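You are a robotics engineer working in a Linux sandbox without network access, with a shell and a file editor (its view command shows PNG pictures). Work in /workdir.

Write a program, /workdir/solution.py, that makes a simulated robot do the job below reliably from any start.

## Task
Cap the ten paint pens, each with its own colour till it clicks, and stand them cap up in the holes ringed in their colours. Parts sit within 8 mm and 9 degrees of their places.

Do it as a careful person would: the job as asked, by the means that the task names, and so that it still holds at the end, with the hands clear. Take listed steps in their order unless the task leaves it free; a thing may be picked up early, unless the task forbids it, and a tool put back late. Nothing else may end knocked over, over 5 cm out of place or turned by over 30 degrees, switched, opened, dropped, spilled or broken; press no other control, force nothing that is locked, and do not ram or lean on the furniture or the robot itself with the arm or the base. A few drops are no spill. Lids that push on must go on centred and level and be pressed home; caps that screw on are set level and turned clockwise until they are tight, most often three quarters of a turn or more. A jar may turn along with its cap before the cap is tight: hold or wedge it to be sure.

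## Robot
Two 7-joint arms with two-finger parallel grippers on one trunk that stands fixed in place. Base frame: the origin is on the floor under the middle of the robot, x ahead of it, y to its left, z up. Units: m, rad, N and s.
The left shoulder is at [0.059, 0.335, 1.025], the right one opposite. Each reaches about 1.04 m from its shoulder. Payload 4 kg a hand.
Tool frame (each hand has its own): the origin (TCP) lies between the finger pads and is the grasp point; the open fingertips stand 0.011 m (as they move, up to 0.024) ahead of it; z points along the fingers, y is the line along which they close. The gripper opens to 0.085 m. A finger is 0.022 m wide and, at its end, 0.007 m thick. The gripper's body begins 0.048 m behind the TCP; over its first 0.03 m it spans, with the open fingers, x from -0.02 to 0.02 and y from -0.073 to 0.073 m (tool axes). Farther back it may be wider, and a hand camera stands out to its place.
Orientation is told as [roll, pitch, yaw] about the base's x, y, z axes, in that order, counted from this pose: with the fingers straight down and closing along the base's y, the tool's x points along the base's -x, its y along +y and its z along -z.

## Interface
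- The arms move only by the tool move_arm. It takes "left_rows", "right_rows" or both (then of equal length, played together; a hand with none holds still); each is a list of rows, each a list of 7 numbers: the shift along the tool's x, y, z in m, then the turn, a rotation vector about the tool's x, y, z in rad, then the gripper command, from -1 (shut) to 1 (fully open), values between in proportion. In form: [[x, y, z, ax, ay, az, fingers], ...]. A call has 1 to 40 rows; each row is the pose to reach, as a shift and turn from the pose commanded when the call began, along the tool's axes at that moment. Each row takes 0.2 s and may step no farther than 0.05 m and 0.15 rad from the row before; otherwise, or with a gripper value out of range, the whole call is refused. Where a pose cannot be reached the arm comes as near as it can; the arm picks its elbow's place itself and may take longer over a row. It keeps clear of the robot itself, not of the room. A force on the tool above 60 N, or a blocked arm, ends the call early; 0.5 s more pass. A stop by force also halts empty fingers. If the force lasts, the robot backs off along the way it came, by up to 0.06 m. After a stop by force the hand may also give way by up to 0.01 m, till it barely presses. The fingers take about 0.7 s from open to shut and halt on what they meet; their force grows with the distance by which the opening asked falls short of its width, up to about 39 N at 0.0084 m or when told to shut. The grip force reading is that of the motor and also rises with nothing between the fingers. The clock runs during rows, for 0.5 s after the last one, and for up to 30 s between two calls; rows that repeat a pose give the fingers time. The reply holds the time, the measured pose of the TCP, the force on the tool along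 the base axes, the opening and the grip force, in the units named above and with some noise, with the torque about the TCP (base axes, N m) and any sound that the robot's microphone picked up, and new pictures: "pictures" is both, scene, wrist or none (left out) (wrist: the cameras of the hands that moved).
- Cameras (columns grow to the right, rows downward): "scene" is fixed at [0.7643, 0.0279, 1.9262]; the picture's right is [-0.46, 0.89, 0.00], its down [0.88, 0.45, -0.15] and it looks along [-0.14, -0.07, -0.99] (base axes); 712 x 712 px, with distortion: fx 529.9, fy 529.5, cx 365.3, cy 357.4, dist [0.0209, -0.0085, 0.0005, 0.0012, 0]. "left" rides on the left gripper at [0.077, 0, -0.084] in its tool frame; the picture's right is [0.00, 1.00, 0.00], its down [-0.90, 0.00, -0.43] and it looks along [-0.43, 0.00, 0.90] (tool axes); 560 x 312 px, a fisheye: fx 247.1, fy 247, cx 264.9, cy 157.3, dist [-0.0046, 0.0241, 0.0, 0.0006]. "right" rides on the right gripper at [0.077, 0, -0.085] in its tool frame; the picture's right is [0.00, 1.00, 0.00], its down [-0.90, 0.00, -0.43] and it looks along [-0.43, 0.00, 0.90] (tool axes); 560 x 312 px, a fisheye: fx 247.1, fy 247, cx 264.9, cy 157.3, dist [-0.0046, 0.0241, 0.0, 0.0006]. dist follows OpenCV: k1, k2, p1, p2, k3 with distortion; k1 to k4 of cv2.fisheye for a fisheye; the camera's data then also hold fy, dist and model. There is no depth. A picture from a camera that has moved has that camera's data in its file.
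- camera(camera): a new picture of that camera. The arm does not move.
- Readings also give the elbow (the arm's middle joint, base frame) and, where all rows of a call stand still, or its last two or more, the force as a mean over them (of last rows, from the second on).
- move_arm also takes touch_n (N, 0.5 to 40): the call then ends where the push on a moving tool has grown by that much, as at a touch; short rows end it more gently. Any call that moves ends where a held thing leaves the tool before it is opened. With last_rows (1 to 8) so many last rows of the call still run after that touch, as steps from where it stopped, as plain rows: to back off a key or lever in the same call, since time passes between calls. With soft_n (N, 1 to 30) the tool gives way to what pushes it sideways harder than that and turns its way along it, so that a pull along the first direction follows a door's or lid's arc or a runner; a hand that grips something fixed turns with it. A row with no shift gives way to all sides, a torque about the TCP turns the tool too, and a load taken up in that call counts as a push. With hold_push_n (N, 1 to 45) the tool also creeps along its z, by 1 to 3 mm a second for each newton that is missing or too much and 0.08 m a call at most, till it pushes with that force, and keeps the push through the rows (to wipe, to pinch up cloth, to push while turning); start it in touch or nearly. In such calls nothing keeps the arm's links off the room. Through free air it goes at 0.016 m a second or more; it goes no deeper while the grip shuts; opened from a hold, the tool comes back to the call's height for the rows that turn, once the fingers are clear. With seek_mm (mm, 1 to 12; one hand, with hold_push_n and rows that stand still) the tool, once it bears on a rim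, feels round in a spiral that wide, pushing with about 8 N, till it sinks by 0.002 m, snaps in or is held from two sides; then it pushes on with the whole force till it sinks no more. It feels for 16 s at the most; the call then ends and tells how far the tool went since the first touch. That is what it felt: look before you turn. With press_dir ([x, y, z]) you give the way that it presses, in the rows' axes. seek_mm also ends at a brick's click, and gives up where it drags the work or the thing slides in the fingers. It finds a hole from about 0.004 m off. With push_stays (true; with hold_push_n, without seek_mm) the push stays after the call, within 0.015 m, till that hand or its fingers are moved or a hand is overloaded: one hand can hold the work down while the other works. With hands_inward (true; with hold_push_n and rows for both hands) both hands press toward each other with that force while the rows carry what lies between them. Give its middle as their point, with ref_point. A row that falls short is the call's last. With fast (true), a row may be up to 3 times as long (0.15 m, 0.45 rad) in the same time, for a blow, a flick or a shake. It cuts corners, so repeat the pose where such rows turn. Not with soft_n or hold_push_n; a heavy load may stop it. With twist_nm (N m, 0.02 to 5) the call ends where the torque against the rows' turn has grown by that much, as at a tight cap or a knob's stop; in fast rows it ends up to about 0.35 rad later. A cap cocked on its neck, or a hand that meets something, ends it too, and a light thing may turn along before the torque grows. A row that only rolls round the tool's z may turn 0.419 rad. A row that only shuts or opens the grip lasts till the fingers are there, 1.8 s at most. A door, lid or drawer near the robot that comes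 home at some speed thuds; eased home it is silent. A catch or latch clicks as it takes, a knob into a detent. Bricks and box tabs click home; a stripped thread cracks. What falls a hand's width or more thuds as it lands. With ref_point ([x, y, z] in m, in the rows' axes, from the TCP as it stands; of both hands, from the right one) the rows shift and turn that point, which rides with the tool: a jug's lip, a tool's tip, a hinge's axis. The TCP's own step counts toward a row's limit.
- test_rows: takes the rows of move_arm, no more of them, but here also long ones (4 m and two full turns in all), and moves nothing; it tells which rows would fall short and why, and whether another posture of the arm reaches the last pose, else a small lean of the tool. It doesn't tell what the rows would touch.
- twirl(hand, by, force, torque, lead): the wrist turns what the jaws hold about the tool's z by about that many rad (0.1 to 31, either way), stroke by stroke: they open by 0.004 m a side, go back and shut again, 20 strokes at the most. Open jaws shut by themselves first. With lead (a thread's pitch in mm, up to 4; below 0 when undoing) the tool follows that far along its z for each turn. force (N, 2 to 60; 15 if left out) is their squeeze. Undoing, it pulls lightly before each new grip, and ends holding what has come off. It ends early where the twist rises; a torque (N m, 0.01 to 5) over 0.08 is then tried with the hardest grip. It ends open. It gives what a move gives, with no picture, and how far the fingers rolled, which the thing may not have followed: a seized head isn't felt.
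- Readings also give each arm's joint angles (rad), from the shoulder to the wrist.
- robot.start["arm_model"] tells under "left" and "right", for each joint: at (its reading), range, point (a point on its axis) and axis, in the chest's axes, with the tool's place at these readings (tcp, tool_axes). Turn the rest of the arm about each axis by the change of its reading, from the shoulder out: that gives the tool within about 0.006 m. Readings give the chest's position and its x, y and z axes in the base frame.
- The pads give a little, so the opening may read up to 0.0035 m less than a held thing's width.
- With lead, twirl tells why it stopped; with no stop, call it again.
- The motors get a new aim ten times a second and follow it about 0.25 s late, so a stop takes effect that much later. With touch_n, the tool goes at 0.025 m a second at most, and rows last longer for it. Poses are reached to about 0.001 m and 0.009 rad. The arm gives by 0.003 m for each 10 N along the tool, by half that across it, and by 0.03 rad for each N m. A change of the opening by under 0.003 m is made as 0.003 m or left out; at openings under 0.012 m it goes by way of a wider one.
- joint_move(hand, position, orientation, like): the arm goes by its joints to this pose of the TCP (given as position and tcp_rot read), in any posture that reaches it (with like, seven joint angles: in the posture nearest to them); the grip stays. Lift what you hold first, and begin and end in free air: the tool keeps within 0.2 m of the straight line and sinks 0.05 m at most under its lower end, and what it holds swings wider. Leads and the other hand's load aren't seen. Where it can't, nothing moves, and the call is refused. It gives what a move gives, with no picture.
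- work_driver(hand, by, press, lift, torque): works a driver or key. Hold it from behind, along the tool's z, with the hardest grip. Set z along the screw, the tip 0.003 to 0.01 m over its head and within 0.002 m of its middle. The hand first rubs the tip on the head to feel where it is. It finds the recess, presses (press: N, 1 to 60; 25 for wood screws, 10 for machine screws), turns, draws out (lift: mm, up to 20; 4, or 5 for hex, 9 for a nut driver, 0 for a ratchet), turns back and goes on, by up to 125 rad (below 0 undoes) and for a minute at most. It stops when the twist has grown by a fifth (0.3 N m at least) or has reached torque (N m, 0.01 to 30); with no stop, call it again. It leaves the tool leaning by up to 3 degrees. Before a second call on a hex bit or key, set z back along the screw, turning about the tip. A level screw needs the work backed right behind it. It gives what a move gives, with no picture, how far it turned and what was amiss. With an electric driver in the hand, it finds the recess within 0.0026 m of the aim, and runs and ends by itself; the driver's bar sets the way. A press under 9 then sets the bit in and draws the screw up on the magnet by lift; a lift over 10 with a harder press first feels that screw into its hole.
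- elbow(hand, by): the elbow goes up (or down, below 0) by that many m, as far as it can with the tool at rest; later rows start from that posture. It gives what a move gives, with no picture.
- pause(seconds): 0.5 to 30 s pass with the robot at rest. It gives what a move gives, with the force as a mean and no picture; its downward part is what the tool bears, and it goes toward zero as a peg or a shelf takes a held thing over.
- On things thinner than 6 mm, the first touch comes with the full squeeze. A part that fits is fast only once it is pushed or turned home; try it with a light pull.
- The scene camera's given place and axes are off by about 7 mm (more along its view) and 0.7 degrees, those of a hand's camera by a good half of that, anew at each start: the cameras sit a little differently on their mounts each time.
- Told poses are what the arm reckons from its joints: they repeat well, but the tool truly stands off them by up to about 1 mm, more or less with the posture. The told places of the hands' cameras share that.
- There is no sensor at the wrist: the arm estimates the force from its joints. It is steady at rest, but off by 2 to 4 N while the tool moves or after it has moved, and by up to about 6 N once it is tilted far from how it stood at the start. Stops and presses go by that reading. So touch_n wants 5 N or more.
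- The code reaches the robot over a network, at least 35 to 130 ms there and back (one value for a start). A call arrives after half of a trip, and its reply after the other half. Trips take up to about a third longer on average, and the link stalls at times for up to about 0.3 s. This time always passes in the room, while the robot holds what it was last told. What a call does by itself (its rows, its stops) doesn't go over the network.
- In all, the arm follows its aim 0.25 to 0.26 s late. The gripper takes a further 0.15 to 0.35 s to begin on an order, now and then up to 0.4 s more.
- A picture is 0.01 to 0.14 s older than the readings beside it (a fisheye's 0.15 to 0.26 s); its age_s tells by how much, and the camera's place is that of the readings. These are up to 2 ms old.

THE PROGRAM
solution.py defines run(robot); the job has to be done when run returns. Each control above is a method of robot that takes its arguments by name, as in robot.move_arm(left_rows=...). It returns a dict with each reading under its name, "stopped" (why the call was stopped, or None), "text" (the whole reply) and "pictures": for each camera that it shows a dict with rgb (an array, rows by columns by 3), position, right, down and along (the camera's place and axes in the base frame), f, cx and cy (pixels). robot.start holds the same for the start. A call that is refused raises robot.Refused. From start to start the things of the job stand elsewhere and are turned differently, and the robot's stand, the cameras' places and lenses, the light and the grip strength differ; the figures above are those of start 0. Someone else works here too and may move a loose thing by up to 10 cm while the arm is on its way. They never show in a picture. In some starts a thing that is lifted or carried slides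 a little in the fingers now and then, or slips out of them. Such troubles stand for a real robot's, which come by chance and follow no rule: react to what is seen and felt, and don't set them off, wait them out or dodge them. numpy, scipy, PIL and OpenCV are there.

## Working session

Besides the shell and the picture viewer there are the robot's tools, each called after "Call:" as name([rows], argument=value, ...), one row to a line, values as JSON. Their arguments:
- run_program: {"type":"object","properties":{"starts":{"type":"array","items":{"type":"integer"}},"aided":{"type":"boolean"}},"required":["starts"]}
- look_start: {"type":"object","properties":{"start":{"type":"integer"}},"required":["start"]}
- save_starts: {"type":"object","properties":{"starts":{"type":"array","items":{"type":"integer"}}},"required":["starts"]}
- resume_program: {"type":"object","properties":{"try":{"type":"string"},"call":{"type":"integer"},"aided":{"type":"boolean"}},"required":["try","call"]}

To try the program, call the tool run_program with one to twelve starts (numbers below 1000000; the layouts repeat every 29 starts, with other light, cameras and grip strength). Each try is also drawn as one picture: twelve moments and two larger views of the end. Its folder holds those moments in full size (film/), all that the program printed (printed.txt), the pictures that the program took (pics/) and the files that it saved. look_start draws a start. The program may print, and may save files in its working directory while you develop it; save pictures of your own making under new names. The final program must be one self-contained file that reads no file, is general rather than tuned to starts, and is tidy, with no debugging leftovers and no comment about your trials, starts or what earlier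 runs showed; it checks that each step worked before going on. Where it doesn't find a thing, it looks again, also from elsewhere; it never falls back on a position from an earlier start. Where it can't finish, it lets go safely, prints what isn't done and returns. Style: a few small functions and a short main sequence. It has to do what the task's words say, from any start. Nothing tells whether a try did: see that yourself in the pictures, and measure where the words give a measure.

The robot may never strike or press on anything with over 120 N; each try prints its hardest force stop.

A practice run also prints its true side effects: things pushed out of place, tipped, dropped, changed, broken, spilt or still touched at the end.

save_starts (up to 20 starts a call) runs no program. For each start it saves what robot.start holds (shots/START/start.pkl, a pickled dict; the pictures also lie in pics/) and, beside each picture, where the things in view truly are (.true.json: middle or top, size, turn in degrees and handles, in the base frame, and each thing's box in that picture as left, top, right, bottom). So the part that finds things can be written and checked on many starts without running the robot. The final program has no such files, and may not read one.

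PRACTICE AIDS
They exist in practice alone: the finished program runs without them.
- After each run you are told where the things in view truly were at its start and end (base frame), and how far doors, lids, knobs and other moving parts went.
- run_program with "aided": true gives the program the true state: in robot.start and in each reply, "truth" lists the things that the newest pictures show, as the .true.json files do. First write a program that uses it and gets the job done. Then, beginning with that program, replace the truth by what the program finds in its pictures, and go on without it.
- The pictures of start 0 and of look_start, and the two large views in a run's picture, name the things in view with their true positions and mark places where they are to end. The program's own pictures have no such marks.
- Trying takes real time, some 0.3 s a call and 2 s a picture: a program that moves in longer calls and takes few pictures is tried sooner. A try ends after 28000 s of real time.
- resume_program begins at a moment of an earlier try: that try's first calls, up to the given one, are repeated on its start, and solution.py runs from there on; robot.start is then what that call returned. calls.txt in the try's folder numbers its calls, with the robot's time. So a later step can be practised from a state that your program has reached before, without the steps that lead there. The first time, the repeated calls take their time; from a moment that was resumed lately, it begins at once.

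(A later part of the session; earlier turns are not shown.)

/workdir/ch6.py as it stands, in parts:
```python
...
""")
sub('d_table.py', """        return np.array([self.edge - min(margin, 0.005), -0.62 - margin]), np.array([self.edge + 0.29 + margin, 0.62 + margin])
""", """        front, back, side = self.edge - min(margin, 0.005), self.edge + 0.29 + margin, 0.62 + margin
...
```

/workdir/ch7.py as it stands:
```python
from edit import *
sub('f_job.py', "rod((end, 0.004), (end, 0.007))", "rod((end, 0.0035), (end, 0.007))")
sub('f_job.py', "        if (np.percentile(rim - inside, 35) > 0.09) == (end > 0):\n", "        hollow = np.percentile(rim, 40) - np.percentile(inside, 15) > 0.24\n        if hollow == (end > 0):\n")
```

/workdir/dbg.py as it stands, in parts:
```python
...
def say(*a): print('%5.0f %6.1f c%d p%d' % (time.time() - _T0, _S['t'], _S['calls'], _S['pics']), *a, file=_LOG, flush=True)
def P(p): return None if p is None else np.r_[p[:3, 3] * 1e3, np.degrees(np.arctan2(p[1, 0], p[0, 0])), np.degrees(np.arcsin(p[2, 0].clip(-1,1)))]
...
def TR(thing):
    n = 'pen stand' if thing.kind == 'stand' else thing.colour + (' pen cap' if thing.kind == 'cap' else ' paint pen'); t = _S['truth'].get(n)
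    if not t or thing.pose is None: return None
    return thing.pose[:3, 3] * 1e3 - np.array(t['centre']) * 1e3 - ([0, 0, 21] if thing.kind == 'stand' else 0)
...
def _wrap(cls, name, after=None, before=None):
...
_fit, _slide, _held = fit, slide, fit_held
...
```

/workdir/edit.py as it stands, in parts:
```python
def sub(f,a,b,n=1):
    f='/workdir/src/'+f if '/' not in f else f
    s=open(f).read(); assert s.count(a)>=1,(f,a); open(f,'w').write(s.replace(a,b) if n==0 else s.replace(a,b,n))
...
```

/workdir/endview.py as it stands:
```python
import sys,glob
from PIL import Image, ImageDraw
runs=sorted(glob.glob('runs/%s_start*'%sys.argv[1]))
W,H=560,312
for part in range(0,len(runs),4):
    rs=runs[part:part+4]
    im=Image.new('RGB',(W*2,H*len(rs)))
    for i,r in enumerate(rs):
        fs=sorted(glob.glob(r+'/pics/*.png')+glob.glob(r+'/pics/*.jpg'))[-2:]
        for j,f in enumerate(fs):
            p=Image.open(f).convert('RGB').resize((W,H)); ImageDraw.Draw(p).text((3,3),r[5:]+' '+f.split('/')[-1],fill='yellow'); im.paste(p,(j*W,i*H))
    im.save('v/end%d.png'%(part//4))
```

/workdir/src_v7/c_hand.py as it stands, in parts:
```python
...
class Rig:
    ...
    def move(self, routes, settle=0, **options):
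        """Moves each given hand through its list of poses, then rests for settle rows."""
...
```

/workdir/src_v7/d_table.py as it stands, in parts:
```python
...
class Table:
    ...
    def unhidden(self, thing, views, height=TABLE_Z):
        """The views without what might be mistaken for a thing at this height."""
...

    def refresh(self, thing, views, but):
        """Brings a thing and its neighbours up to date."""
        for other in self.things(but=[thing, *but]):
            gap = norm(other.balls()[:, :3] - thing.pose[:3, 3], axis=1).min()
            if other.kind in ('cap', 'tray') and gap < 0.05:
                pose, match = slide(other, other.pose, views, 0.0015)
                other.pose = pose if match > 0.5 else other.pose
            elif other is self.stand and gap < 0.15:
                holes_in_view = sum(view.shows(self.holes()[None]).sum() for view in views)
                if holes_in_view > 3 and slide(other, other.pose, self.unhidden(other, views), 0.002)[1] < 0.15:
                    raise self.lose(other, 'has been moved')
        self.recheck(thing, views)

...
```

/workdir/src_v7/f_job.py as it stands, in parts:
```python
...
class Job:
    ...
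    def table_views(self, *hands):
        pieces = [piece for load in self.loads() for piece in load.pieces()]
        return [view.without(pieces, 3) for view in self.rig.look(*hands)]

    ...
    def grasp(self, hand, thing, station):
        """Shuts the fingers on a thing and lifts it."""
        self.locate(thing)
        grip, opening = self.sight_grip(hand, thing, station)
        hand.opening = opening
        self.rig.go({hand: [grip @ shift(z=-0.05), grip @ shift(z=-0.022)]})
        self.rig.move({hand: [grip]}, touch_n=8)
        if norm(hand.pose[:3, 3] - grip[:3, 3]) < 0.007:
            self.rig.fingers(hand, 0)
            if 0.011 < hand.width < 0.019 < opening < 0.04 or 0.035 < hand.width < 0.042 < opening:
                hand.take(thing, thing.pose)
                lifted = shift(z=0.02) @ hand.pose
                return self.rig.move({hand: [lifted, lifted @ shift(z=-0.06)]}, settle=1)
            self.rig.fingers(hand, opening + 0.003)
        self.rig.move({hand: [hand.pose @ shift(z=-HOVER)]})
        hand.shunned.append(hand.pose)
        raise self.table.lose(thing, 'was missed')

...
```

```bash
cd /workdir; cat dbg.py mk.sh edit.py rv.py; cat mock.py | head -150; ls runs
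```

```text
# ======== practice instrumentation
import pickle, time, traceback, functools
np.set_printoptions(suppress=True, precision=1, linewidth=200)
_LOG = open('log.txt', 'w'); _T0 = time.time(); _S = dict(t=0, calls=0, pics=0, truth={}, job=None); _PICS = []
def say(*a): print('%5.0f %6.1f c%d p%d' % (time.time() - _T0, _S['t'], _S['calls'], _S['pics']), *a, file=_LOG, flush=True)
def P(p): return None if p is None else np.r_[p[:3, 3] * 1e3, np.degrees(np.arctan2(p[1, 0], p[0, 0])), np.degrees(np.arcsin(p[2, 0].clip(-1,1)))]
def H(h): return np.r_[h[0, 3] * 1e3, h[2, 3] * 1e3, np.degrees(np.arctan2(-h[2, 0], h[0, 0]))]
def TR(thing):
    n = 'pen stand' if thing.kind == 'stand' else thing.colour + (' pen cap' if thing.kind == 'cap' else ' paint pen'); t = _S['truth'].get(n)
    if not t or thing.pose is None: return None
    return thing.pose[:3, 3] * 1e3 - np.array(t['centre']) * 1e3 - ([0, 0, 21] if thing.kind == 'stand' else 0)
def TH(h):
    t = _S['fresh'].get(h.load.colour + (' pen cap' if h.load.kind == 'cap' else ' paint pen'))
    if not t: return None
    q = inv(h.pose) @ np.r_[t['centre'], 1]; a = np.radians(t['yaw'] + 90); e = np.radians(t['tilt'])
    return np.r_[q[[0, 2]] * 1e3, q[1] * 1e3], t['tilt'], round(np.degrees(np.arccos(h.load.pose[2, 0])))
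class Spy:
    def __init__(s, robot): s.robot = robot; s.start = robot.start; s.Refused = robot.Refused
    def move_arm(s, **k):
        r = s.robot.move_arm(**k); _S['fresh'] = {}; _S['t'] = r['time']; _S['calls'] += 1
        hs = [h for h in ('left', 'right') if h + '_rows' in k]
        say('   mv', len(k[hs[0] + '_rows']), {a: b for a, b in k.items() if 'rows' not in a} or '', r['stopped'] or '', r.get('heard') or '',
            *['%s%s p%s w%.1f F%s q%s' % (h[0], '*' * (h in hs), np.array(r[h + '_position']) * 1e3, r[h + '_grip_width'] * 1e3, np.array(r[h + '_contact_force']), np.array(r[h + '_joint angles'])[2:]) for h in ('left', 'right') if h in hs or 'touch_n' in k])
        return r
    def test_rows(s, **k):
        r = s.robot.test_rows(**k); _S['calls'] += 1
        if 'short' in r['text']: say('  SHORT', r['text'][:230].replace('\n', ' | '))
        return r
    def _other(s, name, **k):
        r = getattr(s.robot, name)(**k); _S['calls'] += 1; _S['t'] = r['time']; _S['fresh'] = {}
        say('   mv', name.upper(), k['hand'], r['stopped'] or '', np.array(r[k['hand'] + '_joint angles'])); return r
    def elbow(s, **k): return s._other('elbow', **k)
    def joint_move(s, **k): return s._other('joint_move', **k)
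    def camera(s, camera):
        r = s.robot.camera(camera=camera); _S['calls'] += 1; _S['pics'] += 1; j = _S['job']
        _S['truth'].update({t['name']: t for t in r.get('truth', [])})
        _S['fresh'].update({t['name']: t for t in r.get('truth', [])})
        p = dict(r['pictures'][camera]); p['rgb'] = cv2.imencode('.png', p['rgb'])[1]
        _PICS.append(dict(cam=camera, pic=p, truth=r.get('truth'), tag=_S.get('tag'), stood=list(j.table.stood),
            hands=[dict(pose=h.pose, width=h.width, mount=h.mount, gain=h.gain, hold=h.hold, load=h.load and (h.load.kind, h.load.colour)) for h in j.rig.hands],
            things=[(t.kind, t.colour, t.pose) for t in j.table.things()]))
        return r
def _wrap(cls, name, after=None, before=None):
    f = getattr(cls, name)
    def g(s, *a, **k):
        old = _S.get('tag')
        if cls is Job: _S['tag'] = name if name not in ('check_holds',) else old
        b = before(s, *a, **k) if before else None
        try: r = f(s, *a, **k)
        except Setback as e:
            if not hasattr(e, 'said'): say('SETBACK', e); e.said = 1
            raise
        finally: _S['tag'] = old
        if after: after(s, r, b, *a, **k)
        return r
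    setattr(cls, name, g)
_init = Job.__init__
def _jinit(s, robot): _init(s, Spy(robot)); _S['job'] = s
Job.__init__ = _jinit
_wrap(Table, 'find', lambda s, r, b, t, *a: say('  find', t.colour, t.kind, P(t.pose), 'match %.2f' % _S['match'], 'err', TR(t)))
_wrap(Table, 'recheck', lambda s, r, b, t, *a: say('  recheck', t.colour, t.kind, P(t.pose), 'match %.2f' % _S['match'], 'err', TR(t), 'moved %.1f' % (1e3 * norm(b[:3, 3] - t.pose[:3, 3]))), lambda s, t, v: t.pose)
_wrap(Table, 'lose', None, lambda s, t, r: say('  lose', t.colour, t.kind, P(t.pose), 'match %.2f' % _S['match'], 'err', TR(t)))
_wrap(Job, 'prepare', lambda s, *a: say('mounts', [steps(h.mount) * 1e3 for h in s.rig.hands]))
_wrap(Job, 'sight_grip', lambda s, r, b, h, t, st: say('  grip', h.name, t.colour, t.kind, 'cost %.1f' % _S['cost'], H(centred(inv(r[0]) @ t.pose)), 'tilt %.0f' % np.degrees(np.arccos(-r[0][2, 2])), 'open %.1f' % (r[1] * 1e3)))
_wrap(Job, 'check_holds', lambda s, r, b, v: [say('  hold', h.name, h.load.kind, b[h], '->', H(h.hold), 'match %.2f' % _S[h.name], 'true', TH(h)) for h in s.rig.hands if h.load], lambda s, v: {h: H(h.hold) for h in s.rig.hands if h.load})
_wrap(Job, 'meet', lambda s, r, *a: say('  meet cost %.1f roll' % _S['meet'], r[0], H(r[1]), 'pen', P(a[1].load.pose)))
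_wrap(Job, 'check_mouth', lambda s, r, b, h: say('  mouth', H(h.hold)))
_wrap(Rig, 'unwind', None, lambda s: say('UNWIND'))
_wrap(Job, 'push_home', lambda s, r, b, h, home, pen: say('  pushed', r, 'end %.1f' % (1e3 * (home[:3, 3] - h.pose[:3, 3]) @ -pen.pose[:3, 0])))
for _n in ('survey', 'put_down', 'grasp', 'hand_over', 'press_cap', 'stand_pen', 'finish_pen'):
    _wrap(Job, _n, None, functools.partial(lambda n, s, *a: say(n.upper(), *[getattr(x, 'name', None) or getattr(x, 'kind', None) or (x if isinstance(x, str) else '') for x in a]), _n))
_pp = plan_pick
def plan_pick(*a):
    r = _pp(*a); _S['cost'] = r[0]; return r
_pm = plan_meeting
def plan_meeting(*a):
    r = _pm(*a); _S['meet'] = r[0]; return r
_fit, _slide, _held = fit, slide, fit_held
def fit(*a, **k):
    r = _fit(*a, **k); _S['fit'] = r[1]; return r
def slide(*a, **k):
    r = _slide(*a, **k); _S['match'] = r[1]; return r
def fit_held(h, v):
    r = _held(h, v); _S[h.name] = r[1]; return r
_mv = Rig.move
def _move(s, goals, *a, **k):
    if len(goals) > 1:
        c = crowding(goals); n = len(next(iter(goals.values())))
        if c > 1 or n > 4: say('  ROUTE', n, 'crowding %.1f' % c)
    return _mv(s, goals, *a, **k)
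Rig.move = _move
_wrap(Job, 'stand_pen', lambda s, r, b, h: say('  stood match %.2f' % _S['fit'], TR(s.table.pens[s.table.stood[-1]])))
_STATES = {}
_wrap(Job, 'finish_pen', None, lambda s, c: _STATES.__setitem__(_S['calls'], pickle.dumps((c, s.table.edge, s.table.stood, [(t.kind, t.colour, t.pose) for t in [s.table.stand, *s.table.trays, *s.table.pens.values(), *s.table.caps.values()]], [{**h.__dict__, 'load': h.load and (h.load.kind, h.load.colour)} for h in s.rig.hands]))))
_run = run
def run(robot):
    try: (globals().get('probe') or _run)(robot)
    except Exception: say(traceback.format_exc()); print(traceback.format_exc()[-300:])
    finally: say('END'); pickle.dump(_PICS, open('pics.pkl', 'wb')); pickle.dump(_STATES, open('states.pkl', 'wb'))
cd /workdir; cat src/*.py > sol.py; cat sol.py dbg.py $1 > solution.py; python3 -c "import solution"
def sub(f,a,b,n=1):
    f='/workdir/src/'+f if '/' not in f else f
    s=open(f).read(); assert s.count(a)>=1,(f,a); open(f,'w').write(s.replace(a,b) if n==0 else s.replace(a,b,n))
def between(f,start,end,new):
    f='/workdir/src/'+f if '/' not in f else f
    s=open(f).read(); a=s.index(start); b=s.index(end,a+1) if end else len(s); open(f,'w').write(s[:a]+new+s[b:])
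"""replay helpers for pics.pkl"""
import sys,pickle,cv2,numpy as np,types,glob
sys.path.insert(0,'/workdir')
import sol as S
from show import sheet
np.set_printoptions(suppress=True,precision=1,linewidth=200)
def load(run):
    d=f'/workdir/runs/{run}' if not run.startswith('/') else run
    return pickle.load(open(d+'/pics.pkl','rb'))
def rgb(r): return cv2.imdecode(r['pic']['rgb'],1)
def hands(r,mounts=None):
    hs=[]
    for i,(n,h) in enumerate(zip(('left','right'),r['hands'])):
        o=S.Hand.__new__(S.Hand); o.__dict__.update(h); o.name=n; o.side=1-2*i; o.shoulder=np.array([.059,.335*o.side,1.025]); o.joints=[0]*7; o.shunned=[]; o.opening=0
        if mounts is not None: o.mount=mounts[i]
        if o.load: o.load=S.Thing(*o.load,o.pose@o.hold)
        hs.append(o)
    return hs
def view(r,mounts=None,mask=True):
    hs=hands(r,mounts); return S.View(dict(r['pic'],rgb=rgb(r)),hs[r['cam']=='right'],[p for h in hs for p in h.pieces()] if mask else [])
def things(r): return [S.Thing(*t) for t in r['things']]
def draw(v,ths,scale=2,crop=None,gamma=.7,col=(255,255,0),pieces=()):
    im=(255*(v.picture['rgb']/255.)**gamma).astype(np.uint8); im=cv2.resize(im,None,fx=scale,fy=scale,interpolation=cv2.INTER_CUBIC)
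    for q in [S.apply(t.pose,p) for t in ths if t.pose is not None for _,p in t.parts()]+list(pieces):
        if S.apply(np.linalg.inv(v.pose),q)[:,2].min()>.005:
            e=v.pixels(S.outline(q,v.pose[:3,3],.002)[0])
            for u in (e+.5)*scale-.5:
                if 0<=u[0]<im.shape[1]-1 and 0<=u[1]<im.shape[0]-1: im[int(round(u[1])),int(round(u[0]))]=col
    if crop is not None:
        c,w,h=crop; c=v.pixels(np.array([c]))[0] if len(c)==3 else c
        im=cv2.getRectSubPix(im,(w*scale,h*scale),(float(c[0]*scale),float(c[1]*scale)))
    return im
if __name__=='__main__':
    L=load(sys.argv[1]); ims=[]
    for i in sys.argv[2:]:
        r=L[int(i)-1]; ims.append(draw(view(r,mask=False),things(r)))
    sheet(ims,'v/a.png',2,.85)
"""Offline stand-in for the robot: only for catching coding errors."""
import sys,os,importlib.util,numpy as np,cv2,util,pickle
from numpy.linalg import inv,norm
sys.path.insert(0,'/workdir'); import solution as S
from solution import place,shift,turn,apply,Thing,Rotation
class Mock:
    class Refused(Exception): pass
    def __init__(s,n,events=None):
        s.start=st=util.load(n); T=util.truth(n); s.t=0; s.calls=0; s.events=events or {}; s.r=np.random.default_rng(n)
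        s.h={h:S.Hand(h,st) for h in('left','right')}; s.cam={}
        for k,h in s.h.items():
            p=st['pictures'][k]; c=place(p['position']); c[:3,:3]=np.c_[p['right'],p['down'],p['along']]; s.cam[k]=inv(h.pose)@c; h.last_joint=h.joints[6]
        s.tab=tb=S.Table(0.5); t=T['pen stand']; tb.stand.pose=place([*t['centre'][:2],.802])@turn('z',t['yaw'])
        for tr,c,sg in zip(tb.trays,('red','blue'),(1,-1)):
            t=T[c+' paint pen']; tr.pose=place([*t['centre'][:2],.76])@turn('z',t['yaw']+90)@shift(.002,.04*sg)
        for k,c in enumerate(S.PAINTS):
            t=T[c+' paint pen']; tb.pens[c].pose=place(t['centre'])@turn('z',t['yaw']+90)
            t=T.get(c+' pen cap')
            if t: tb.caps[c].pose=place(t['centre'])@turn('z',t['yaw']-90)@turn('y',t['tilt']-90)
            else:
                sg=1 if c in('blue','pink','black') else -1
                tb.caps[c].pose=tb.trays[sg<0].pose@shift((k-7)*.05,sg*.21,.008)@turn('z',s.r.uniform(0,360))
    def rods(s): return [*s.tab.pens.values(),*s.tab.caps.values()]
    def move_arm(s,touch_n=None,**k):
        out={'stopped':None}; s.calls+=1
        for n,h in s.h.items():
            if n+'_rows' not in k: continue
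            R=np.array(k[n+'_rows']); assert 1<=len(R)<=40; ps=np.concatenate([np.eye(4)[None],place(R[:,:3],R[:,3:6])]); d=S.steps(inv(ps[:-1])@ps[1:])
            assert norm(d[:,:3],axis=1).max()<=.05 and norm(d[:,3:],axis=1).max()<=.15 and abs(R[:,6]).max()<=1,d
            o=h.pose; want=(R[-1,6]+1)*.0425
            if want>.016: 
                if h.load and not s.h['left' if n=='right' else 'right'].load is h.load: s.rest(h.load)
                h.load=None
            for p in ps[1:]:
                h.pose=o@p; r=h.posture(h.pose); h.last_joint+=(r[3]-h.last_joint+np.pi)%(2*np.pi)-np.pi
                if abs(h.last_joint)>3.3 or r[0]>.735: S.say('MOCK range',n,r,h.last_joint)
                if h.load: h.load.pose=h.pose@h.hold
                oth=s.h['left' if n=='right' else 'right']
                if h.load and h.load.kind=='cap' and oth.load and oth.load.kind=='pen':
                    e=inv(oth.load.pose)@h.load.pose
                    if norm(e[1:3,3])<.008 and 0<e[0,3]<.084:
                        if e[0,0]<0 or norm(e[1:3,3])>.003: out['stopped']='touch'; break
                        if e[0,3]<.052: out['heard']='snap'; pen=oth.load; pen.kind='capped pen'; del s.tab.caps[pen.colour]; h.load=pen; h.hold=inv(h.pose)@pen.pose; break
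            if want<.01 and not h.load:
                for t in s.rods():
                    b=apply(inv(h.pose),t.balls()[:,:3])
                    if ((abs(b[:,0])<.012)&(abs(b[:,1])<h.width/2)&(b[:,2]<.028)&(b[:,2]>-.014)).any(): h.load=t; h.hold=S.centred(inv(h.pose)@t.pose); t.pose=h.pose@h.hold; break
            h.width=(.0398 if abs(h.hold[1,0])>.7 else .0168 if h.load.kind=='cap' or (h.load.kind=='capped pen' and h.station()>.031) else .0148) if h.load else want
        s.t+=1
        if s.calls in s.events: s.events[s.calls](s)
        for n,h in s.h.items():
            out.update({n+'_position':h.pose[:3,3],n+'_tcp_rot':Rotation.from_matrix((h.pose@turn('y',180))[:3,:3]).as_euler('xyz'),n+'_grip_width':h.width,n+'_elbow':h.shoulder+(0,0,.4),n+'_joint angles':[1]*6+[h.last_joint],n+'_contact_force':[0,0,0]})
        return {**out,'time':s.t}
    def test_rows(s,**k): return {'text':'every row is in reach'}
    def elbow(s,hand,by): return s.move_arm()
    def rest(s,t):
        if t.kind=='capped pen' and norm((s.tab.seat(t.colour)-t.pose)[:2,3])<.004: t.pose=s.tab.seat(t.colour); S.say('MOCK stood',t.colour); return
        p=t.pose[:3,3].copy(); S.say('MOCK rest',t.colour,t.kind,p*1e3); p[2]=s.tab.floor(p)+.008; t.pose=place(p)@turn('z',np.degrees(np.arctan2(t.pose[1,0],t.pose[0,0])))
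    def camera(s,camera):
        h=s.h[camera]; c=h.pose@s.cam[camera]; p=dict(s.start['pictures'][camera],position=c[:3,3],right=c[:3,0],down=c[:3,1],along=c[:3,2])
        v=S.View.__new__(S.View); v.picture=p; v.told=c; v.hand=h
        im=np.zeros((312*2,560*2,3),np.uint8); im[:]=S.GROUNDS['cloth']; L={**S.PAINTS,**S.GROUNDS}; tb=s.tab
        D=[(9,L['wood'],t.pieces()[0]) for t in tb.trays]+[(8,L['wood'],tb.stand.pieces()[0])]+[(7,L[l[0]],apply(tb.stand.pose,q)) for l,q in tb.stand.parts()]
        for t in s.rods():
            for (l,_),q in zip(t.parts(),t.pieces()): D.append((norm(q.mean(0)-c[:3,3]),L[l[0]],q))
            if t.kind=='cap' and (inv(t.pose)@c[:,3])[0]<-.02: D.append((D[-1][0]-1e-6,np.multiply(L[t.colour],.3),apply(t.pose,S.rod((-.02,.0066)))))
        for g in s.h.values(): D+=[(norm(q.mean(0)-c[:3,3]),(35,33,30),q.mean(0)+(q-q.mean(0))*.9) for q in g.pieces()]
        for _,col,q in sorted(D,key=lambda d:-d[0]):
            if apply(inv(c),q)[:,2].min()>.005:
                e=S.outline(q,c[:3,3],.001)[0]; cv2.fillPoly(im,[np.round((v.pixels(e)*2+.5)*8).astype(np.int32)],tuple(map(float,col)),cv2.LINE_8,3)
        p['rgb']=((cv2.resize(im,(560,312),interpolation=cv2.INTER_AREA)+s.r.normal(0,2,(312,560,3)))/h.gain).clip(0,255).astype(np.uint8)
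        tr=[dict(name=t.colour+(' pen cap' if t.kind=='cap' else ' paint pen'),centre=t.pose[:3,3].copy(),yaw=0,tilt=0) for t in s.rods()]
        return {'pictures':{camera:p},'truth':tr}
if __name__=='__main__': S.run(Mock(int(sys.argv[1])))
003_start27
004_start0
005_start0
006_start0
007_start0
008_start11
008_start13
008_start15
008_start19
008_start20
008_start24
008_start25
008_start26
008_start27
008_start4
009_start0
009_start13
009_start25
010_start0
010_start11
010_start13
010_start25
011_start1
011_start11
011_start2
011_start25
011_start3
011_start5
011_start6
011_start7
012_start0
013_start0
013_start10
013_start12
013_start2
013_start3
013_start4
013_start8
013_start9
014_start12
014_start14
014_start16
014_start17
014_start2
014_start21
014_start3
014_start8
015_start0
015_start1
015_start12
015_start2
015_start3
015_start4
015_start5
015_start6
015_start7
015_start8
016_start30
016_start34
016_start35
016_start36
016_start39
016_start40
016_start42
016_start44
016_start47
016_start51
016_start52
016_start57
017_start58
017_start59
017_start60
017_start61
017_start62
017_start63
017_start64
017_start65
018_start100
018_start101
018_start102
018_start103
018_start104
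018_start105
018_start106
018_start107
019_start108
019_start109
019_start110
019_start111
019_start112
019_start113
019_start114
019_start115
020_start104
020_start106
020_start111
020_start112
021_start116
021_start117
021_start118
021_start119
021_start120
021_start121
021_start122
021_start123
022_start122
023_start122
```

```bash
cd /workdir; cat > ch8.py <<'EOF'
from edit import *
sub('d_table.py', '''    def refresh(self, thing, views, but):''', '''    def unmoved(self, thing, views):
        """Whether a thing still shows where it was last seen; less is asked where it was found again after a miss."""
        pose, match = slide(thing, thing.pose, self.unhidden(thing, views, thing.pose[2, 3]), 0.002)
        doubted = any(norm(thing.pose[:2, 3] - miss) < 0.004 for miss in thing.misses)
        return doubted or (match > 0.2 and norm(pose[:3, 3] - thing.pose[:3, 3]) < 0.004)

    def refresh(self, thing, views, but):''')
sub('f_job.py', '''        self.rig.move({hand: [grip]}, touch_n=8)
''', '''        if self.table.unmoved(thing, self.table_views(hand)):
            self.rig.move({hand: [grip]}, touch_n=8)
''')
EOF
python3 ch8.py
cat >> dbg.py <<'EOF'
def _slide2(*a, **k):
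    r = _slide(*a, **k); _S['match'] = r[1]; _S['slid'] = r[0]; return r
slide = _slide2
_wrap(Table, 'unmoved', lambda s, r, b, t, v: say('  UNMOVED', r, t.colour, t.kind, P(t.pose), 'match %.2f' % _S['match'], 'moved %.1f' % (1e3 * norm(_S['slid'][:3, 3] - t.pose[:3, 3])), 'err', TR(t)))
EOF
bash mk.sh; OMP_NUM_THREADS=1 timeout 550 python3 mock.py 3; grep -E "UNMOVED|SETBACK|END|Trace" log.txt
```

```text
All ten pens are capped and stand in their holes.
   52    9.0 c30 p14   UNMOVED True purple pen [550.7 277.  781.    0.    0. ] match 0.91 moved 0.1 err [-0.3 -0.  -0. ]
   53   14.0 c38 p16   UNMOVED True purple cap [ 525.  -505.1  768.5   85.5    0. ] match 0.99 moved 0.2 err [-0.  -0.1  0.5]
   59   35.0 c74 p27   UNMOVED True brown pen [ 573.4 -323.   781.    -0.    -0. ] match 0.92 moved 0.4 err [ 0.4  0.  -0. ]
   60   40.0 c82 p29   UNMOVED True brown cap [ 625.2 -505.   768.5   29.1   -0. ] match 0.96 moved 0.2 err [ 0.2 -0.   0.5]
   66   61.0 c118 p40   UNMOVED True green pen [550.7 175.  781.    0.    0. ] match 0.90 moved 0.1 err [-0.3 -0.  -0. ]
   67   66.0 c126 p42   UNMOVED True green cap [ 556.  -360.2  774.5  103.1   -0. ] match 1.00 moved 0.0 err [ 0.  -0.2  0.5]
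   73   87.0 c162 p53   UNMOVED True pink pen [ 572.7 -187.   781.     0.1   -0. ] match 0.90 moved 0.3 err [-0.3 -0.   0. ]
   73   92.0 c170 p55   UNMOVED True pink cap [553.1 492.8 768.5 108.1  -0. ] match 1.00 moved 0.2 err [ 0.1 -0.2  0.5]
   79  113.0 c206 p66   UNMOVED True blue pen [ 572.7 -255.   781.     0.1    0. ] match 0.90 moved 0.2 err [-0.3 -0.   0. ]
   79  118.0 c214 p68   UNMOVED True blue cap [453.1 493.1 768.5  30.5   0. ] match 1.00 moved 0.1 err [0.1 0.1 0.5]
   85  139.0 c250 p79   UNMOVED True black pen [550.8 209.  781.    0.   -0. ] match 0.86 moved 0.0 err [-0.2 -0.   0. ]
   86  144.0 c258 p81   UNMOVED True black cap [653.1 493.1 768.5  33.9   0. ] match 0.95 moved 0.1 err [0.1 0.1 0.5]
   91  165.0 c294 p92   UNMOVED True orange pen [ 572.9 -221.1  781.    -0.1    0. ] match 0.94 moved 0.1 err [-0.1 -0.1  0. ]
   92  170.0 c302 p94   UNMOVED True orange cap [ 708.9 -315.5  768.5   95.6    0. ] match 0.99 moved 0.2 err [-0.1 -0.5  0.5]
   98  191.0 c338 p105   UNMOVED True yellow pen [550.9 310.9 781.   -0.1   0. ] match 0.94 moved 0.1 err [-0.1 -0.1  0. ]
   98  196.0 c346 p107   UNMOVED True yellow cap [561.1 388.1 774.5  44.5  -0. ] match 0.99 moved 0.2 err [0.1 0.1 0.5]
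  104  217.0 c382 p118   UNMOVED True red pen [550.6 243.  781.   -0.   -0. ] match 0.91 moved 0.2 err [-0.4 -0.   0. ]
  104  222.0 c390 p120   UNMOVED True red cap [ 476.2 -367.   768.5   89.8   -0. ] match 1.00 moved 0.1 err [ 0.2 -0.   0.5]
  105  232.0 c404 p122   UNMOVED True red cap [ 596.2 -474.1  768.5  -69.7    0. ] match 1.00 moved 0.2 err [ 0.1 -0.2  0.5]
  110  253.0 c440 p133   UNMOVED True teal pen [ 572.7 -289.   781.     0.    -0. ] match 0.91 moved 0.1 err [-0.3 -0.   0. ]
  111  258.0 c448 p135   UNMOVED True teal cap [483.1 433.  768.5  -6.8   0. ] match 0.99 moved 0.2 err [0.1 0.  0.5]
  115  278.0 c481 p144 END
```

```bash
cd /workdir; python3 endview.py 021; ls v/end*
```

```text
v/end0.png
v/end1.png
```

View /workdir/v/end0.png

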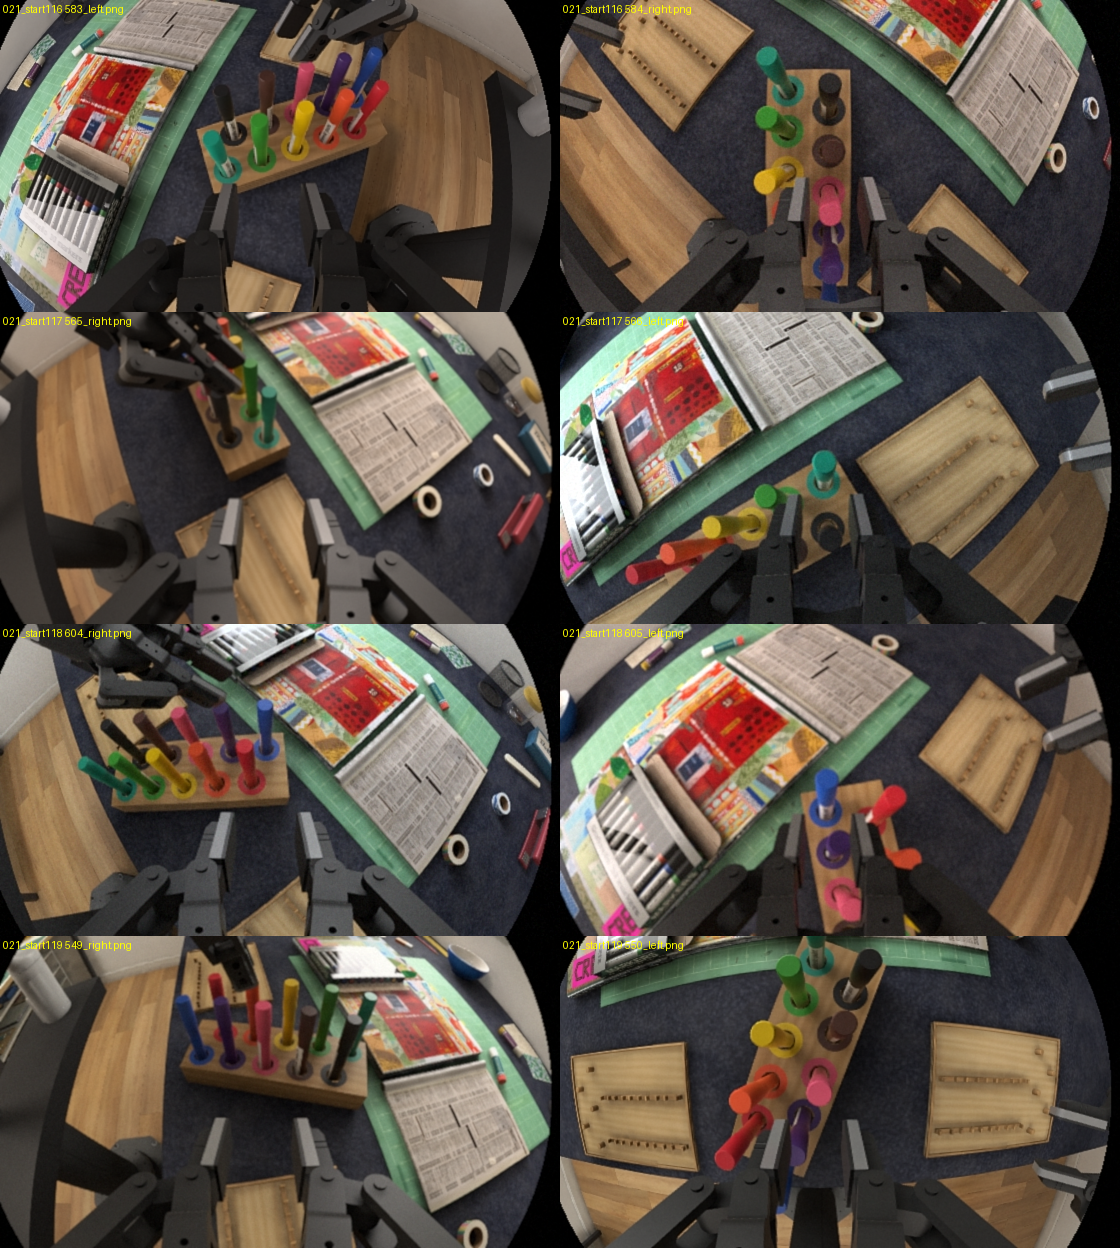

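View /workdir/v/end1.png

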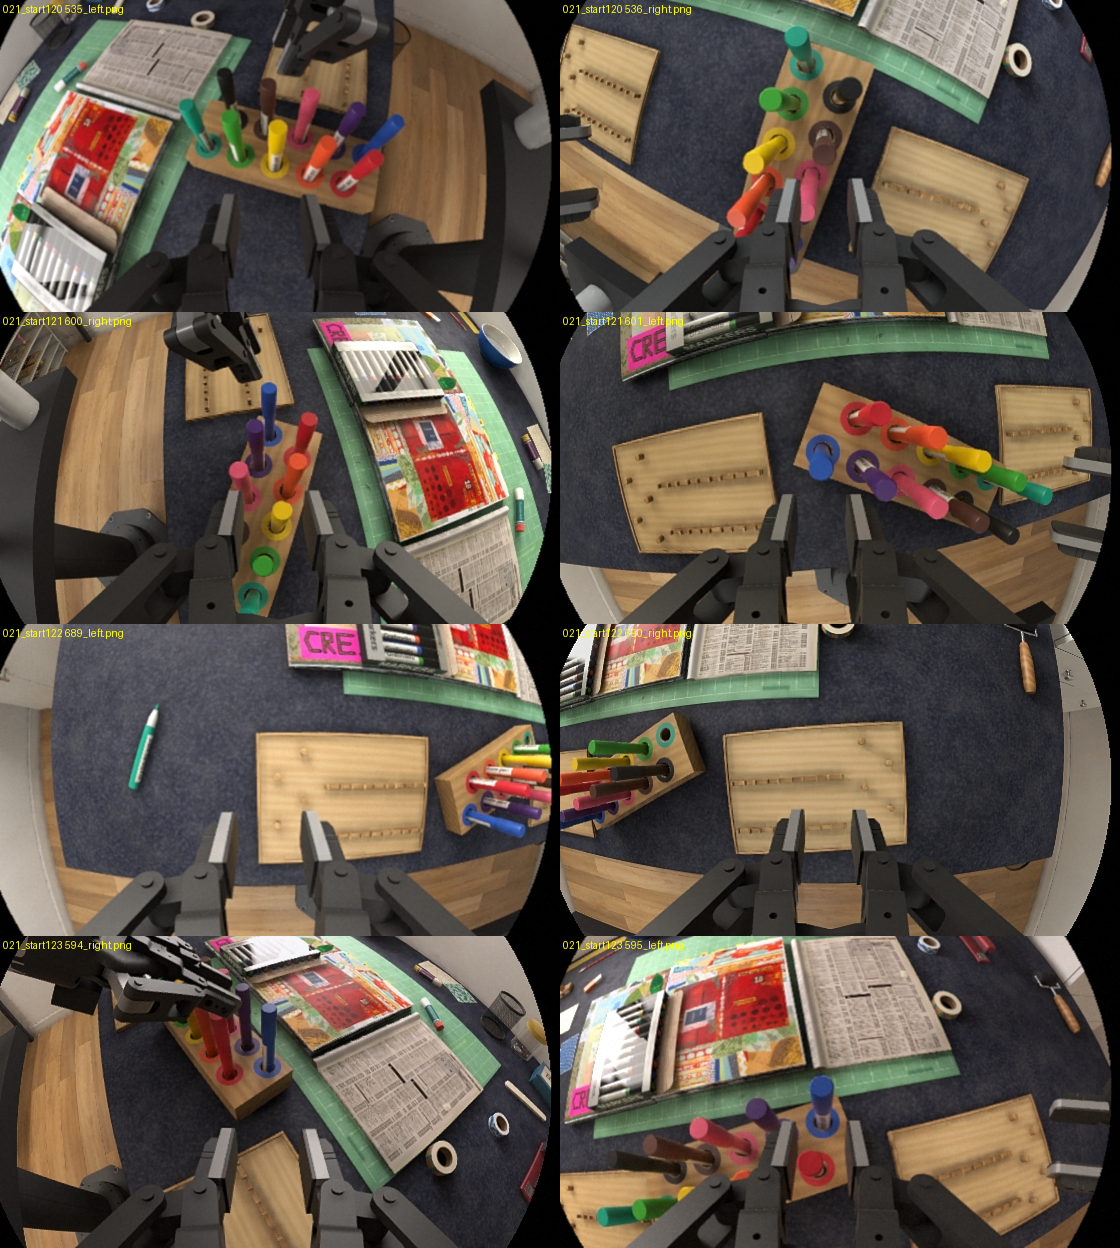

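Call:
run_program(starts=[122,118,123,103,116,121], aided=true)

```text
start 122: the program ran to its end; ended at 897 s after 574 calls; force stops 0; side effects: none; picture: runs/024_start122/film.png
truly, at the start (base frame, m): pen stand middle [0.609, -0.042, 0.781], turned -66.0 degrees; red paint pen middle [0.573, 0.205, 0.781], turned -90.0 degrees; orange paint pen middle [0.582, -0.27, 0.781], turned -86.0 degrees; yellow paint pen middle [0.573, 0.273, 0.781], turned -90.0 degrees; green paint pen middle [0.573, 0.137, 0.781], turned -90.0 degrees; teal paint pen middle [0.587, -0.338, 0.781], turned -86.0 degrees; blue paint pen middle [0.585, -0.304, 0.781], turned -86.0 degrees; purple paint pen middle [0.573, 0.239, 0.781], turned -90.0 degrees; pink paint pen middle [0.58, -0.236, 0.781], turned -86.0 degrees; brown paint pen middle [0.589, -0.372, 0.781], turned -86.0 degrees; black paint pen middle [0.573, 0.171, 0.781], turned -90.0 degrees; red pen cap middle [0.672, -0.41, 0.786], turned -163.0 degrees; orange pen cap middle [0.622, -0.404, 0.774], turned -86.0 degrees; yellow pen cap middle [0.511, 0.349, 0.774], turned -73.0 degrees; green pen cap middle [0.473, -0.358, 0.768], turned 174.0 degrees; teal pen cap middle [0.475, 0.109, 0.768], turned 17.0 degrees
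truly, at the end (base frame, m): pen stand middle [0.609, -0.042, 0.781], turned -66.0 degrees; red paint pen middle [0.597, 0.041, 0.834], turned -149.0 degrees; orange paint pen middle [0.617, 0.0, 0.834], turned -128.0 degrees; yellow paint pen middle [0.635, -0.043, 0.834], turned -6.0 degrees; green paint pen middle [0.655, -0.085, 0.834], turned -158.0 degrees; teal paint pen middle [0.672, -0.126, 0.834], turned -12.0 degrees; blue paint pen middle [0.547, 0.042, 0.834], turned -25.0 degrees; purple paint pen middle [0.566, 0.001, 0.834], turned -148.0 degrees; pink paint pen middle [0.584, -0.042, 0.834], turned 9.0 degrees; brown paint pen middle [0.602, -0.083, 0.834], turned -114.0 degrees; black paint pen middle [0.621, -0.126, 0.834], turned -49.0 degrees; red pen cap middle [0.597, 0.041, 0.885], turned -129.0 degrees; orange pen cap middle [0.617, 0.0, 0.885], turned -19.0 degrees; yellow pen cap middle [0.635, -0.043, 0.885], turned -113.0 degrees; green pen cap middle [0.655, -0.085, 0.885], turned -68.0 degrees; teal pen cap middle [0.672, -0.126, 0.885], turned 123.0 degrees
Setback: the green cap was missed
All ten pens are capped and stand in their holes.

start 118: the program ran to its end; ended at 867 s after 576 calls; force stops 0; side effects: none; picture: runs/024_start118/film.png
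truly, at the start (base frame, m): pen stand middle [0.706, -0.013, 0.783], turned 144.0 degrees; red paint pen middle [0.673, 0.205, 0.781], turned -90.0 degrees; orange paint pen middle [0.673, -0.271, 0.781], turned -90.0 degrees; yellow paint pen middle [0.673, 0.273, 0.781], turned -90.0 degrees; green paint pen middle [0.673, 0.137, 0.781], turned -90.0 degrees; teal paint pen middle [0.673, -0.339, 0.781], turned -90.0 degrees; blue paint pen middle [0.673, -0.305, 0.781], turned -90.0 degrees; purple paint pen middle [0.673, 0.239, 0.781], turned -90.0 degrees; pink paint pen middle [0.673, -0.237, 0.781], turned -90.0 degrees; brown paint pen middle [0.673, -0.373, 0.781], turned -90.0 degrees; black paint pen middle [0.673, 0.171, 0.781], turned -90.0 degrees; red pen cap middle [0.576, -0.332, 0.768], turned -1.0 degrees; orange pen cap middle [0.568, -0.475, 0.768], turned 166.0 degrees; yellow pen cap middle [0.776, 0.249, 0.768], turned 179.0 degrees; green pen cap middle [0.749, -0.485, 0.768], turned 93.0 degrees; teal pen cap middle [0.611, 0.313, 0.786], turned -90.0 degrees
truly, at the end (base frame, m): pen stand middle [0.706, -0.013, 0.783], turned 144.0 degrees; red paint pen middle [0.757, -0.079, 0.836], turned -157.0 degrees; orange paint pen middle [0.72, -0.052, 0.836], turned -95.0 degrees; yellow paint pen middle [0.683, -0.025, 0.835], turned -78.0 degrees; green paint pen middle [0.646, 0.003, 0.835], turned -148.0 degrees; teal paint pen middle [0.609, 0.03, 0.834], turned -67.0 degrees; blue paint pen middle [0.802, -0.055, 0.837], turned -42.0 degrees; purple paint pen middle [0.765, -0.028, 0.836], turned -153.0 degrees; pink paint pen middle [0.728, 0.0, 0.836], turned -8.0 degrees; brown paint pen middle [0.691, 0.027, 0.835],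 turned -24.0 degrees; black paint pen middle [0.654, 0.054, 0.835], turned -55.0 degrees; red pen cap middle [0.756, -0.079, 0.887], turned 76.0 degrees; orange pen cap middle [0.719, -0.052, 0.886], turned 119.0 degrees; yellow pen cap middle [0.683, -0.025, 0.886], turned 59.0 degrees; green pen cap middle [0.645, 0.003, 0.885], turned 120.0 degrees; teal pen cap middle [0.608, 0.03, 0.885], turned -166.0 degrees
All ten pens are capped and stand in their holes.

start 123: the program ran to its end; ended at 833 s after 549 calls; force stops 0; side effects: none; picture: runs/024_start123/film.png
truly, at the start (base frame, m): pen stand middle [0.697, -0.04, 0.781], turned 99.0 degrees; red paint pen middle [0.623, 0.205, 0.781], turned -90.0 degrees; orange paint pen middle [0.623, -0.271, 0.781], turned -90.0 degrees; yellow paint pen middle [0.623, 0.273, 0.781], turned -90.0 degrees; green paint pen middle [0.623, 0.137, 0.781], turned -90.0 degrees; teal paint pen middle [0.623, -0.339, 0.781], turned -90.0 degrees; blue paint pen middle [0.623, -0.305, 0.781], turned -90.0 degrees; purple paint pen middle [0.623, 0.239, 0.781], turned -90.0 degrees; pink paint pen middle [0.623, -0.237, 0.781], turned -90.0 degrees; brown paint pen middle [0.623, -0.373, 0.781], turned -90.0 degrees; black paint pen middle [0.623, 0.171, 0.781], turned -90.0 degrees; red pen cap middle [0.512, -0.304, 0.768], turned 176.0 degrees; orange pen cap middle [0.751, -0.488, 0.768], turned -20.0 degrees; yellow pen cap middle [0.642, 0.353, 0.775], turned -47.0 degrees; green pen cap middle [0.525, -0.377, 0.768], turned -3.0 degrees; teal pen cap middle [0.524, 0.151, 0.768], turned 5.0 degrees
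truly, at the end (base frame, m): pen stand middle [0.697, -0.04, 0.781], turned 99.0 degrees; red paint pen middle [0.687, -0.123, 0.834], turned -174.0 degrees; orange paint pen middle [0.679, -0.078, 0.834], turned -149.0 degrees; yellow paint pen middle [0.674, -0.033, 0.834], turned -63.0 degrees; green paint pen middle [0.666, 0.013, 0.834], turned -123.0 degrees; teal paint pen middle [0.658, 0.057, 0.834], turned -24.0 degrees; blue paint pen middle [0.737, -0.139, 0.834], turned -4.0 degrees; purple paint pen middle [0.729, -0.094, 0.834], turned -154.0 degrees; pink paint pen middle [0.722, -0.048, 0.834], turned -26.0 degrees; brown paint pen middle [0.715, -0.003, 0.834], turned -40.0 degrees; black paint pen middle [0.708, 0.043, 0.834], turned -55.0 degrees; red pen cap middle [0.686, -0.123, 0.885], turned 44.0 degrees; orange pen cap middle [0.679, -0.078, 0.885], turned -87.0 degrees; yellow pen cap middle [0.674, -0.033, 0.885], turned 66.0 degrees; green pen cap middle [0.666, 0.013, 0.885], turned 150.0 degrees; teal pen cap middle [0.658, 0.057, 0.885], turned -73.0 degrees
All ten pens are capped and stand in their holes.

start 103: the program ran to its end; ended at 804 s after 530 calls; force stops 0; side effects: none; picture: runs/024_start103/film.png
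truly, at the start (base frame, m): pen stand middle [0.692, -0.047, 0.781], turned -168.0 degrees; red paint pen middle [0.676, 0.232, 0.781], turned -85.0 degrees; orange paint pen middle [0.673, -0.221, 0.781], turned -90.0 degrees; yellow paint pen middle [0.67, 0.299, 0.781], turned -85.0 degrees; green paint pen middle [0.682, 0.164, 0.781], turned -85.0 degrees; teal paint pen middle [0.673, -0.289, 0.781], turned -90.0 degrees; blue paint pen middle [0.673, -0.255, 0.781], turned -90.0 degrees; purple paint pen middle [0.673, 0.266, 0.781], turned -85.0 degrees; pink paint pen middle [0.673, -0.187, 0.781], turned -90.0 degrees; brown paint pen middle [0.673, -0.323, 0.781], turned -90.0 degrees; black paint pen middle [0.679, 0.198, 0.781], turned -85.0 degrees; red pen cap middle [0.566, -0.315, 0.768], turned -2.0 degrees; orange pen cap middle [0.608, -0.412, 0.786], turned 44.0 degrees; yellow pen cap middle [0.793, 0.476, 0.768], turned -97.0 degrees; green pen cap middle [0.776, -0.424, 0.768], turned 176.0 degrees; teal pen cap middle [0.627, 0.331, 0.774], turned -18.0 degrees
truly, at the end (base frame, m): pen stand middle [0.692, -0.047, 0.781], turned -168.0 degrees; red paint pen middle [0.776, -0.054, 0.835], turned -157.0 degrees; orange paint pen middle [0.731, -0.063, 0.835], turned -138.0 degrees; yellow paint pen middle [0.686, -0.073, 0.834], turned -68.0 degrees; green paint pen middle [0.641, -0.081, 0.834], turned -134.0 degrees; teal paint pen middle [0.596, -0.092, 0.834], turned 4.0 degrees; blue paint pen middle [0.789, -0.004, 0.835], turned -25.0 degrees; purple paint pen middle [0.744, -0.014, 0.835], turned 179.0 degrees; pink paint pen middle [0.698, -0.023, 0.835], turned -30.0 degrees; brown paint pen middle [0.653, -0.033,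 0.834], turned -132.0 degrees; black paint pen middle [0.609, -0.042, 0.834], turned -36.0 degrees; red pen cap middle [0.776, -0.054, 0.886], turned -175.0 degrees; orange pen cap middle [0.731, -0.063, 0.885], turned 65.0 degrees; yellow pen cap middle [0.686, -0.073, 0.885], turned -148.0 degrees; green pen cap middle [0.641, -0.081, 0.885], turned 2.0 degrees; teal pen cap middle [0.596, -0.092, 0.885], turned -56.0 degrees
All ten pens are capped and stand in their holes.

start 116: the program ran to its end; ended at 773 s after 541 calls; force stops 0; side effects: none; picture: runs/024_start116/film.png
truly, at the start (base frame, m): pen stand middle [0.689, -0.026, 0.781], turned 40.0 degrees; red paint pen middle [0.673, 0.255, 0.781], turned -90.0 degrees; orange paint pen middle [0.673, -0.221, 0.781], turned -90.0 degrees; yellow paint pen middle [0.673, 0.323, 0.781], turned -90.0 degrees; green paint pen middle [0.673, 0.187, 0.781], turned -90.0 degrees; teal paint pen middle [0.673, -0.289, 0.781], turned -90.0 degrees; blue paint pen middle [0.673, -0.255, 0.781], turned -90.0 degrees; purple paint pen middle [0.673, 0.289, 0.781], turned -90.0 degrees; pink paint pen middle [0.673, -0.187, 0.781], turned -90.0 degrees; brown paint pen middle [0.673, -0.323, 0.781], turned -90.0 degrees; black paint pen middle [0.673, 0.221, 0.781], turned -90.0 degrees; red pen cap middle [0.609, -0.445, 0.768], turned 49.0 degrees; orange pen cap middle [0.75, -0.507, 0.768], turned 29.0 degrees; yellow pen cap middle [0.567, 0.359, 0.768], turned -147.0 degrees; green pen cap middle [0.783, -0.18, 0.768], turned -161.0 degrees; teal pen cap middle [0.565, 0.429, 0.768], turned 119.0 degrees
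truly, at the end (base frame, m): pen stand middle [0.689, -0.026, 0.781], turned 40.0 degrees; red paint pen middle [0.612, -0.06, 0.834], turned -116.0 degrees; orange paint pen middle [0.648, -0.031, 0.834], turned -118.0 degrees; yellow paint pen middle [0.684, -0.001, 0.834], turned -128.0 degrees; green paint pen middle [0.718, 0.028, 0.834], turned -120.0 degrees; teal paint pen middle [0.755, 0.058, 0.834], turned -16.0 degrees; blue paint pen middle [0.625, -0.111, 0.834], turned -28.0 degrees; purple paint pen middle [0.66, -0.08, 0.834], turned -132.0 degrees; pink paint pen middle [0.696, -0.051, 0.834], turned -30.0 degrees; brown paint pen middle [0.731, -0.023, 0.834], turned -26.0 degrees; black paint pen middle [0.765, 0.008, 0.834], turned -27.0 degrees; red pen cap middle [0.612, -0.06, 0.885], turned -176.0 degrees; orange pen cap middle [0.648, -0.031, 0.885], turned 130.0 degrees; yellow pen cap middle [0.684, -0.001, 0.885], turned -61.0 degrees; green pen cap middle [0.718, 0.028, 0.885], turned 7.0 degrees; teal pen cap middle [0.755, 0.058, 0.885], turned 52.0 degrees
Setback: the yellow cap did not click; it stopped -21 mm short
All ten pens are capped and stand in their holes.

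start 121: the program ran to its end; ended at 917 s after 621 calls; force stops 0; side effects: none; picture: runs/024_start121/film.png
truly, at the start (base frame, m): pen stand middle [0.633, -0.002, 0.781], turned -118.0 degrees; red paint pen middle [0.623, 0.255, 0.781], turned -90.0 degrees; orange paint pen middle [0.633, -0.217, 0.781], turned -90.0 degrees; yellow paint pen middle [0.623, 0.323, 0.781], turned -90.0 degrees; green paint pen middle [0.623, 0.187, 0.781], turned -90.0 degrees; teal paint pen middle [0.633, -0.285, 0.781], turned -90.0 degrees; blue paint pen middle [0.633, -0.251, 0.781], turned -90.0 degrees; purple paint pen middle [0.623, 0.289, 0.781], turned -90.0 degrees; pink paint pen middle [0.633, -0.183, 0.781], turned -90.0 degrees; brown paint pen middle [0.633, -0.319, 0.781], turned -90.0 degrees; black paint pen middle [0.623, 0.221, 0.781], turned -90.0 degrees; red pen cap middle [0.603, -0.365, 0.774], turned -177.0 degrees; orange pen cap middle [0.648, -0.349, 0.774], turned -152.0 degrees; yellow pen cap middle [0.625, 0.363, 0.786], turned -90.0 degrees; green pen cap middle [0.588, -0.437, 0.768], turned -93.0 degrees; teal pen cap middle [0.583, 0.361, 0.774], turned -55.0 degrees
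truly, at the end (base frame, m): pen stand middle [0.633, -0.002, 0.781], turned -118.0 degrees; red paint pen middle [0.691, 0.058, 0.834], turned -136.0 degrees; orange paint pen middle [0.67, 0.017, 0.834], turned -168.0 degrees; yellow paint pen middle [0.648, -0.021, 0.834], turned -99.0 degrees; green paint pen middle [0.627, -0.064, 0.834], turned -163.0 degrees; teal paint pen middle [0.605, -0.105, 0.834], turned -19.0 degrees; blue paint pen middle [0.659, 0.101, 0.834], turned 4.0 degrees; purple paint pen middle [0.64, 0.059, 0.834], turned -155.0 degrees; pink paint pen middle [0.617, 0.018, 0.834], turned 10.0 degrees; brown paint pen middle [0.597, -0.023, 0.834], turned -160.0 degrees; black paint pen middle [0.574, -0.062, 0.834], turned -27.0 degrees; red pen cap middle [0.691, 0.058, 0.885], turned 123.0 degrees; orange pen cap middle [0.67, 0.017, 0.885], turned -84.0 degrees; yellow pen cap middle [0.648, -0.021, 0.885], turned -66.0 degrees; green pen cap middle [0.627, -0.064, 0.885], turned 91.0 degrees; teal pen cap middle [0.605, -0.105, 0.885], turned -108.0 degrees
Setback: the red cap was missed
Setback: the brown cap was missed
All ten pens are capped and stand in their holes.
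```

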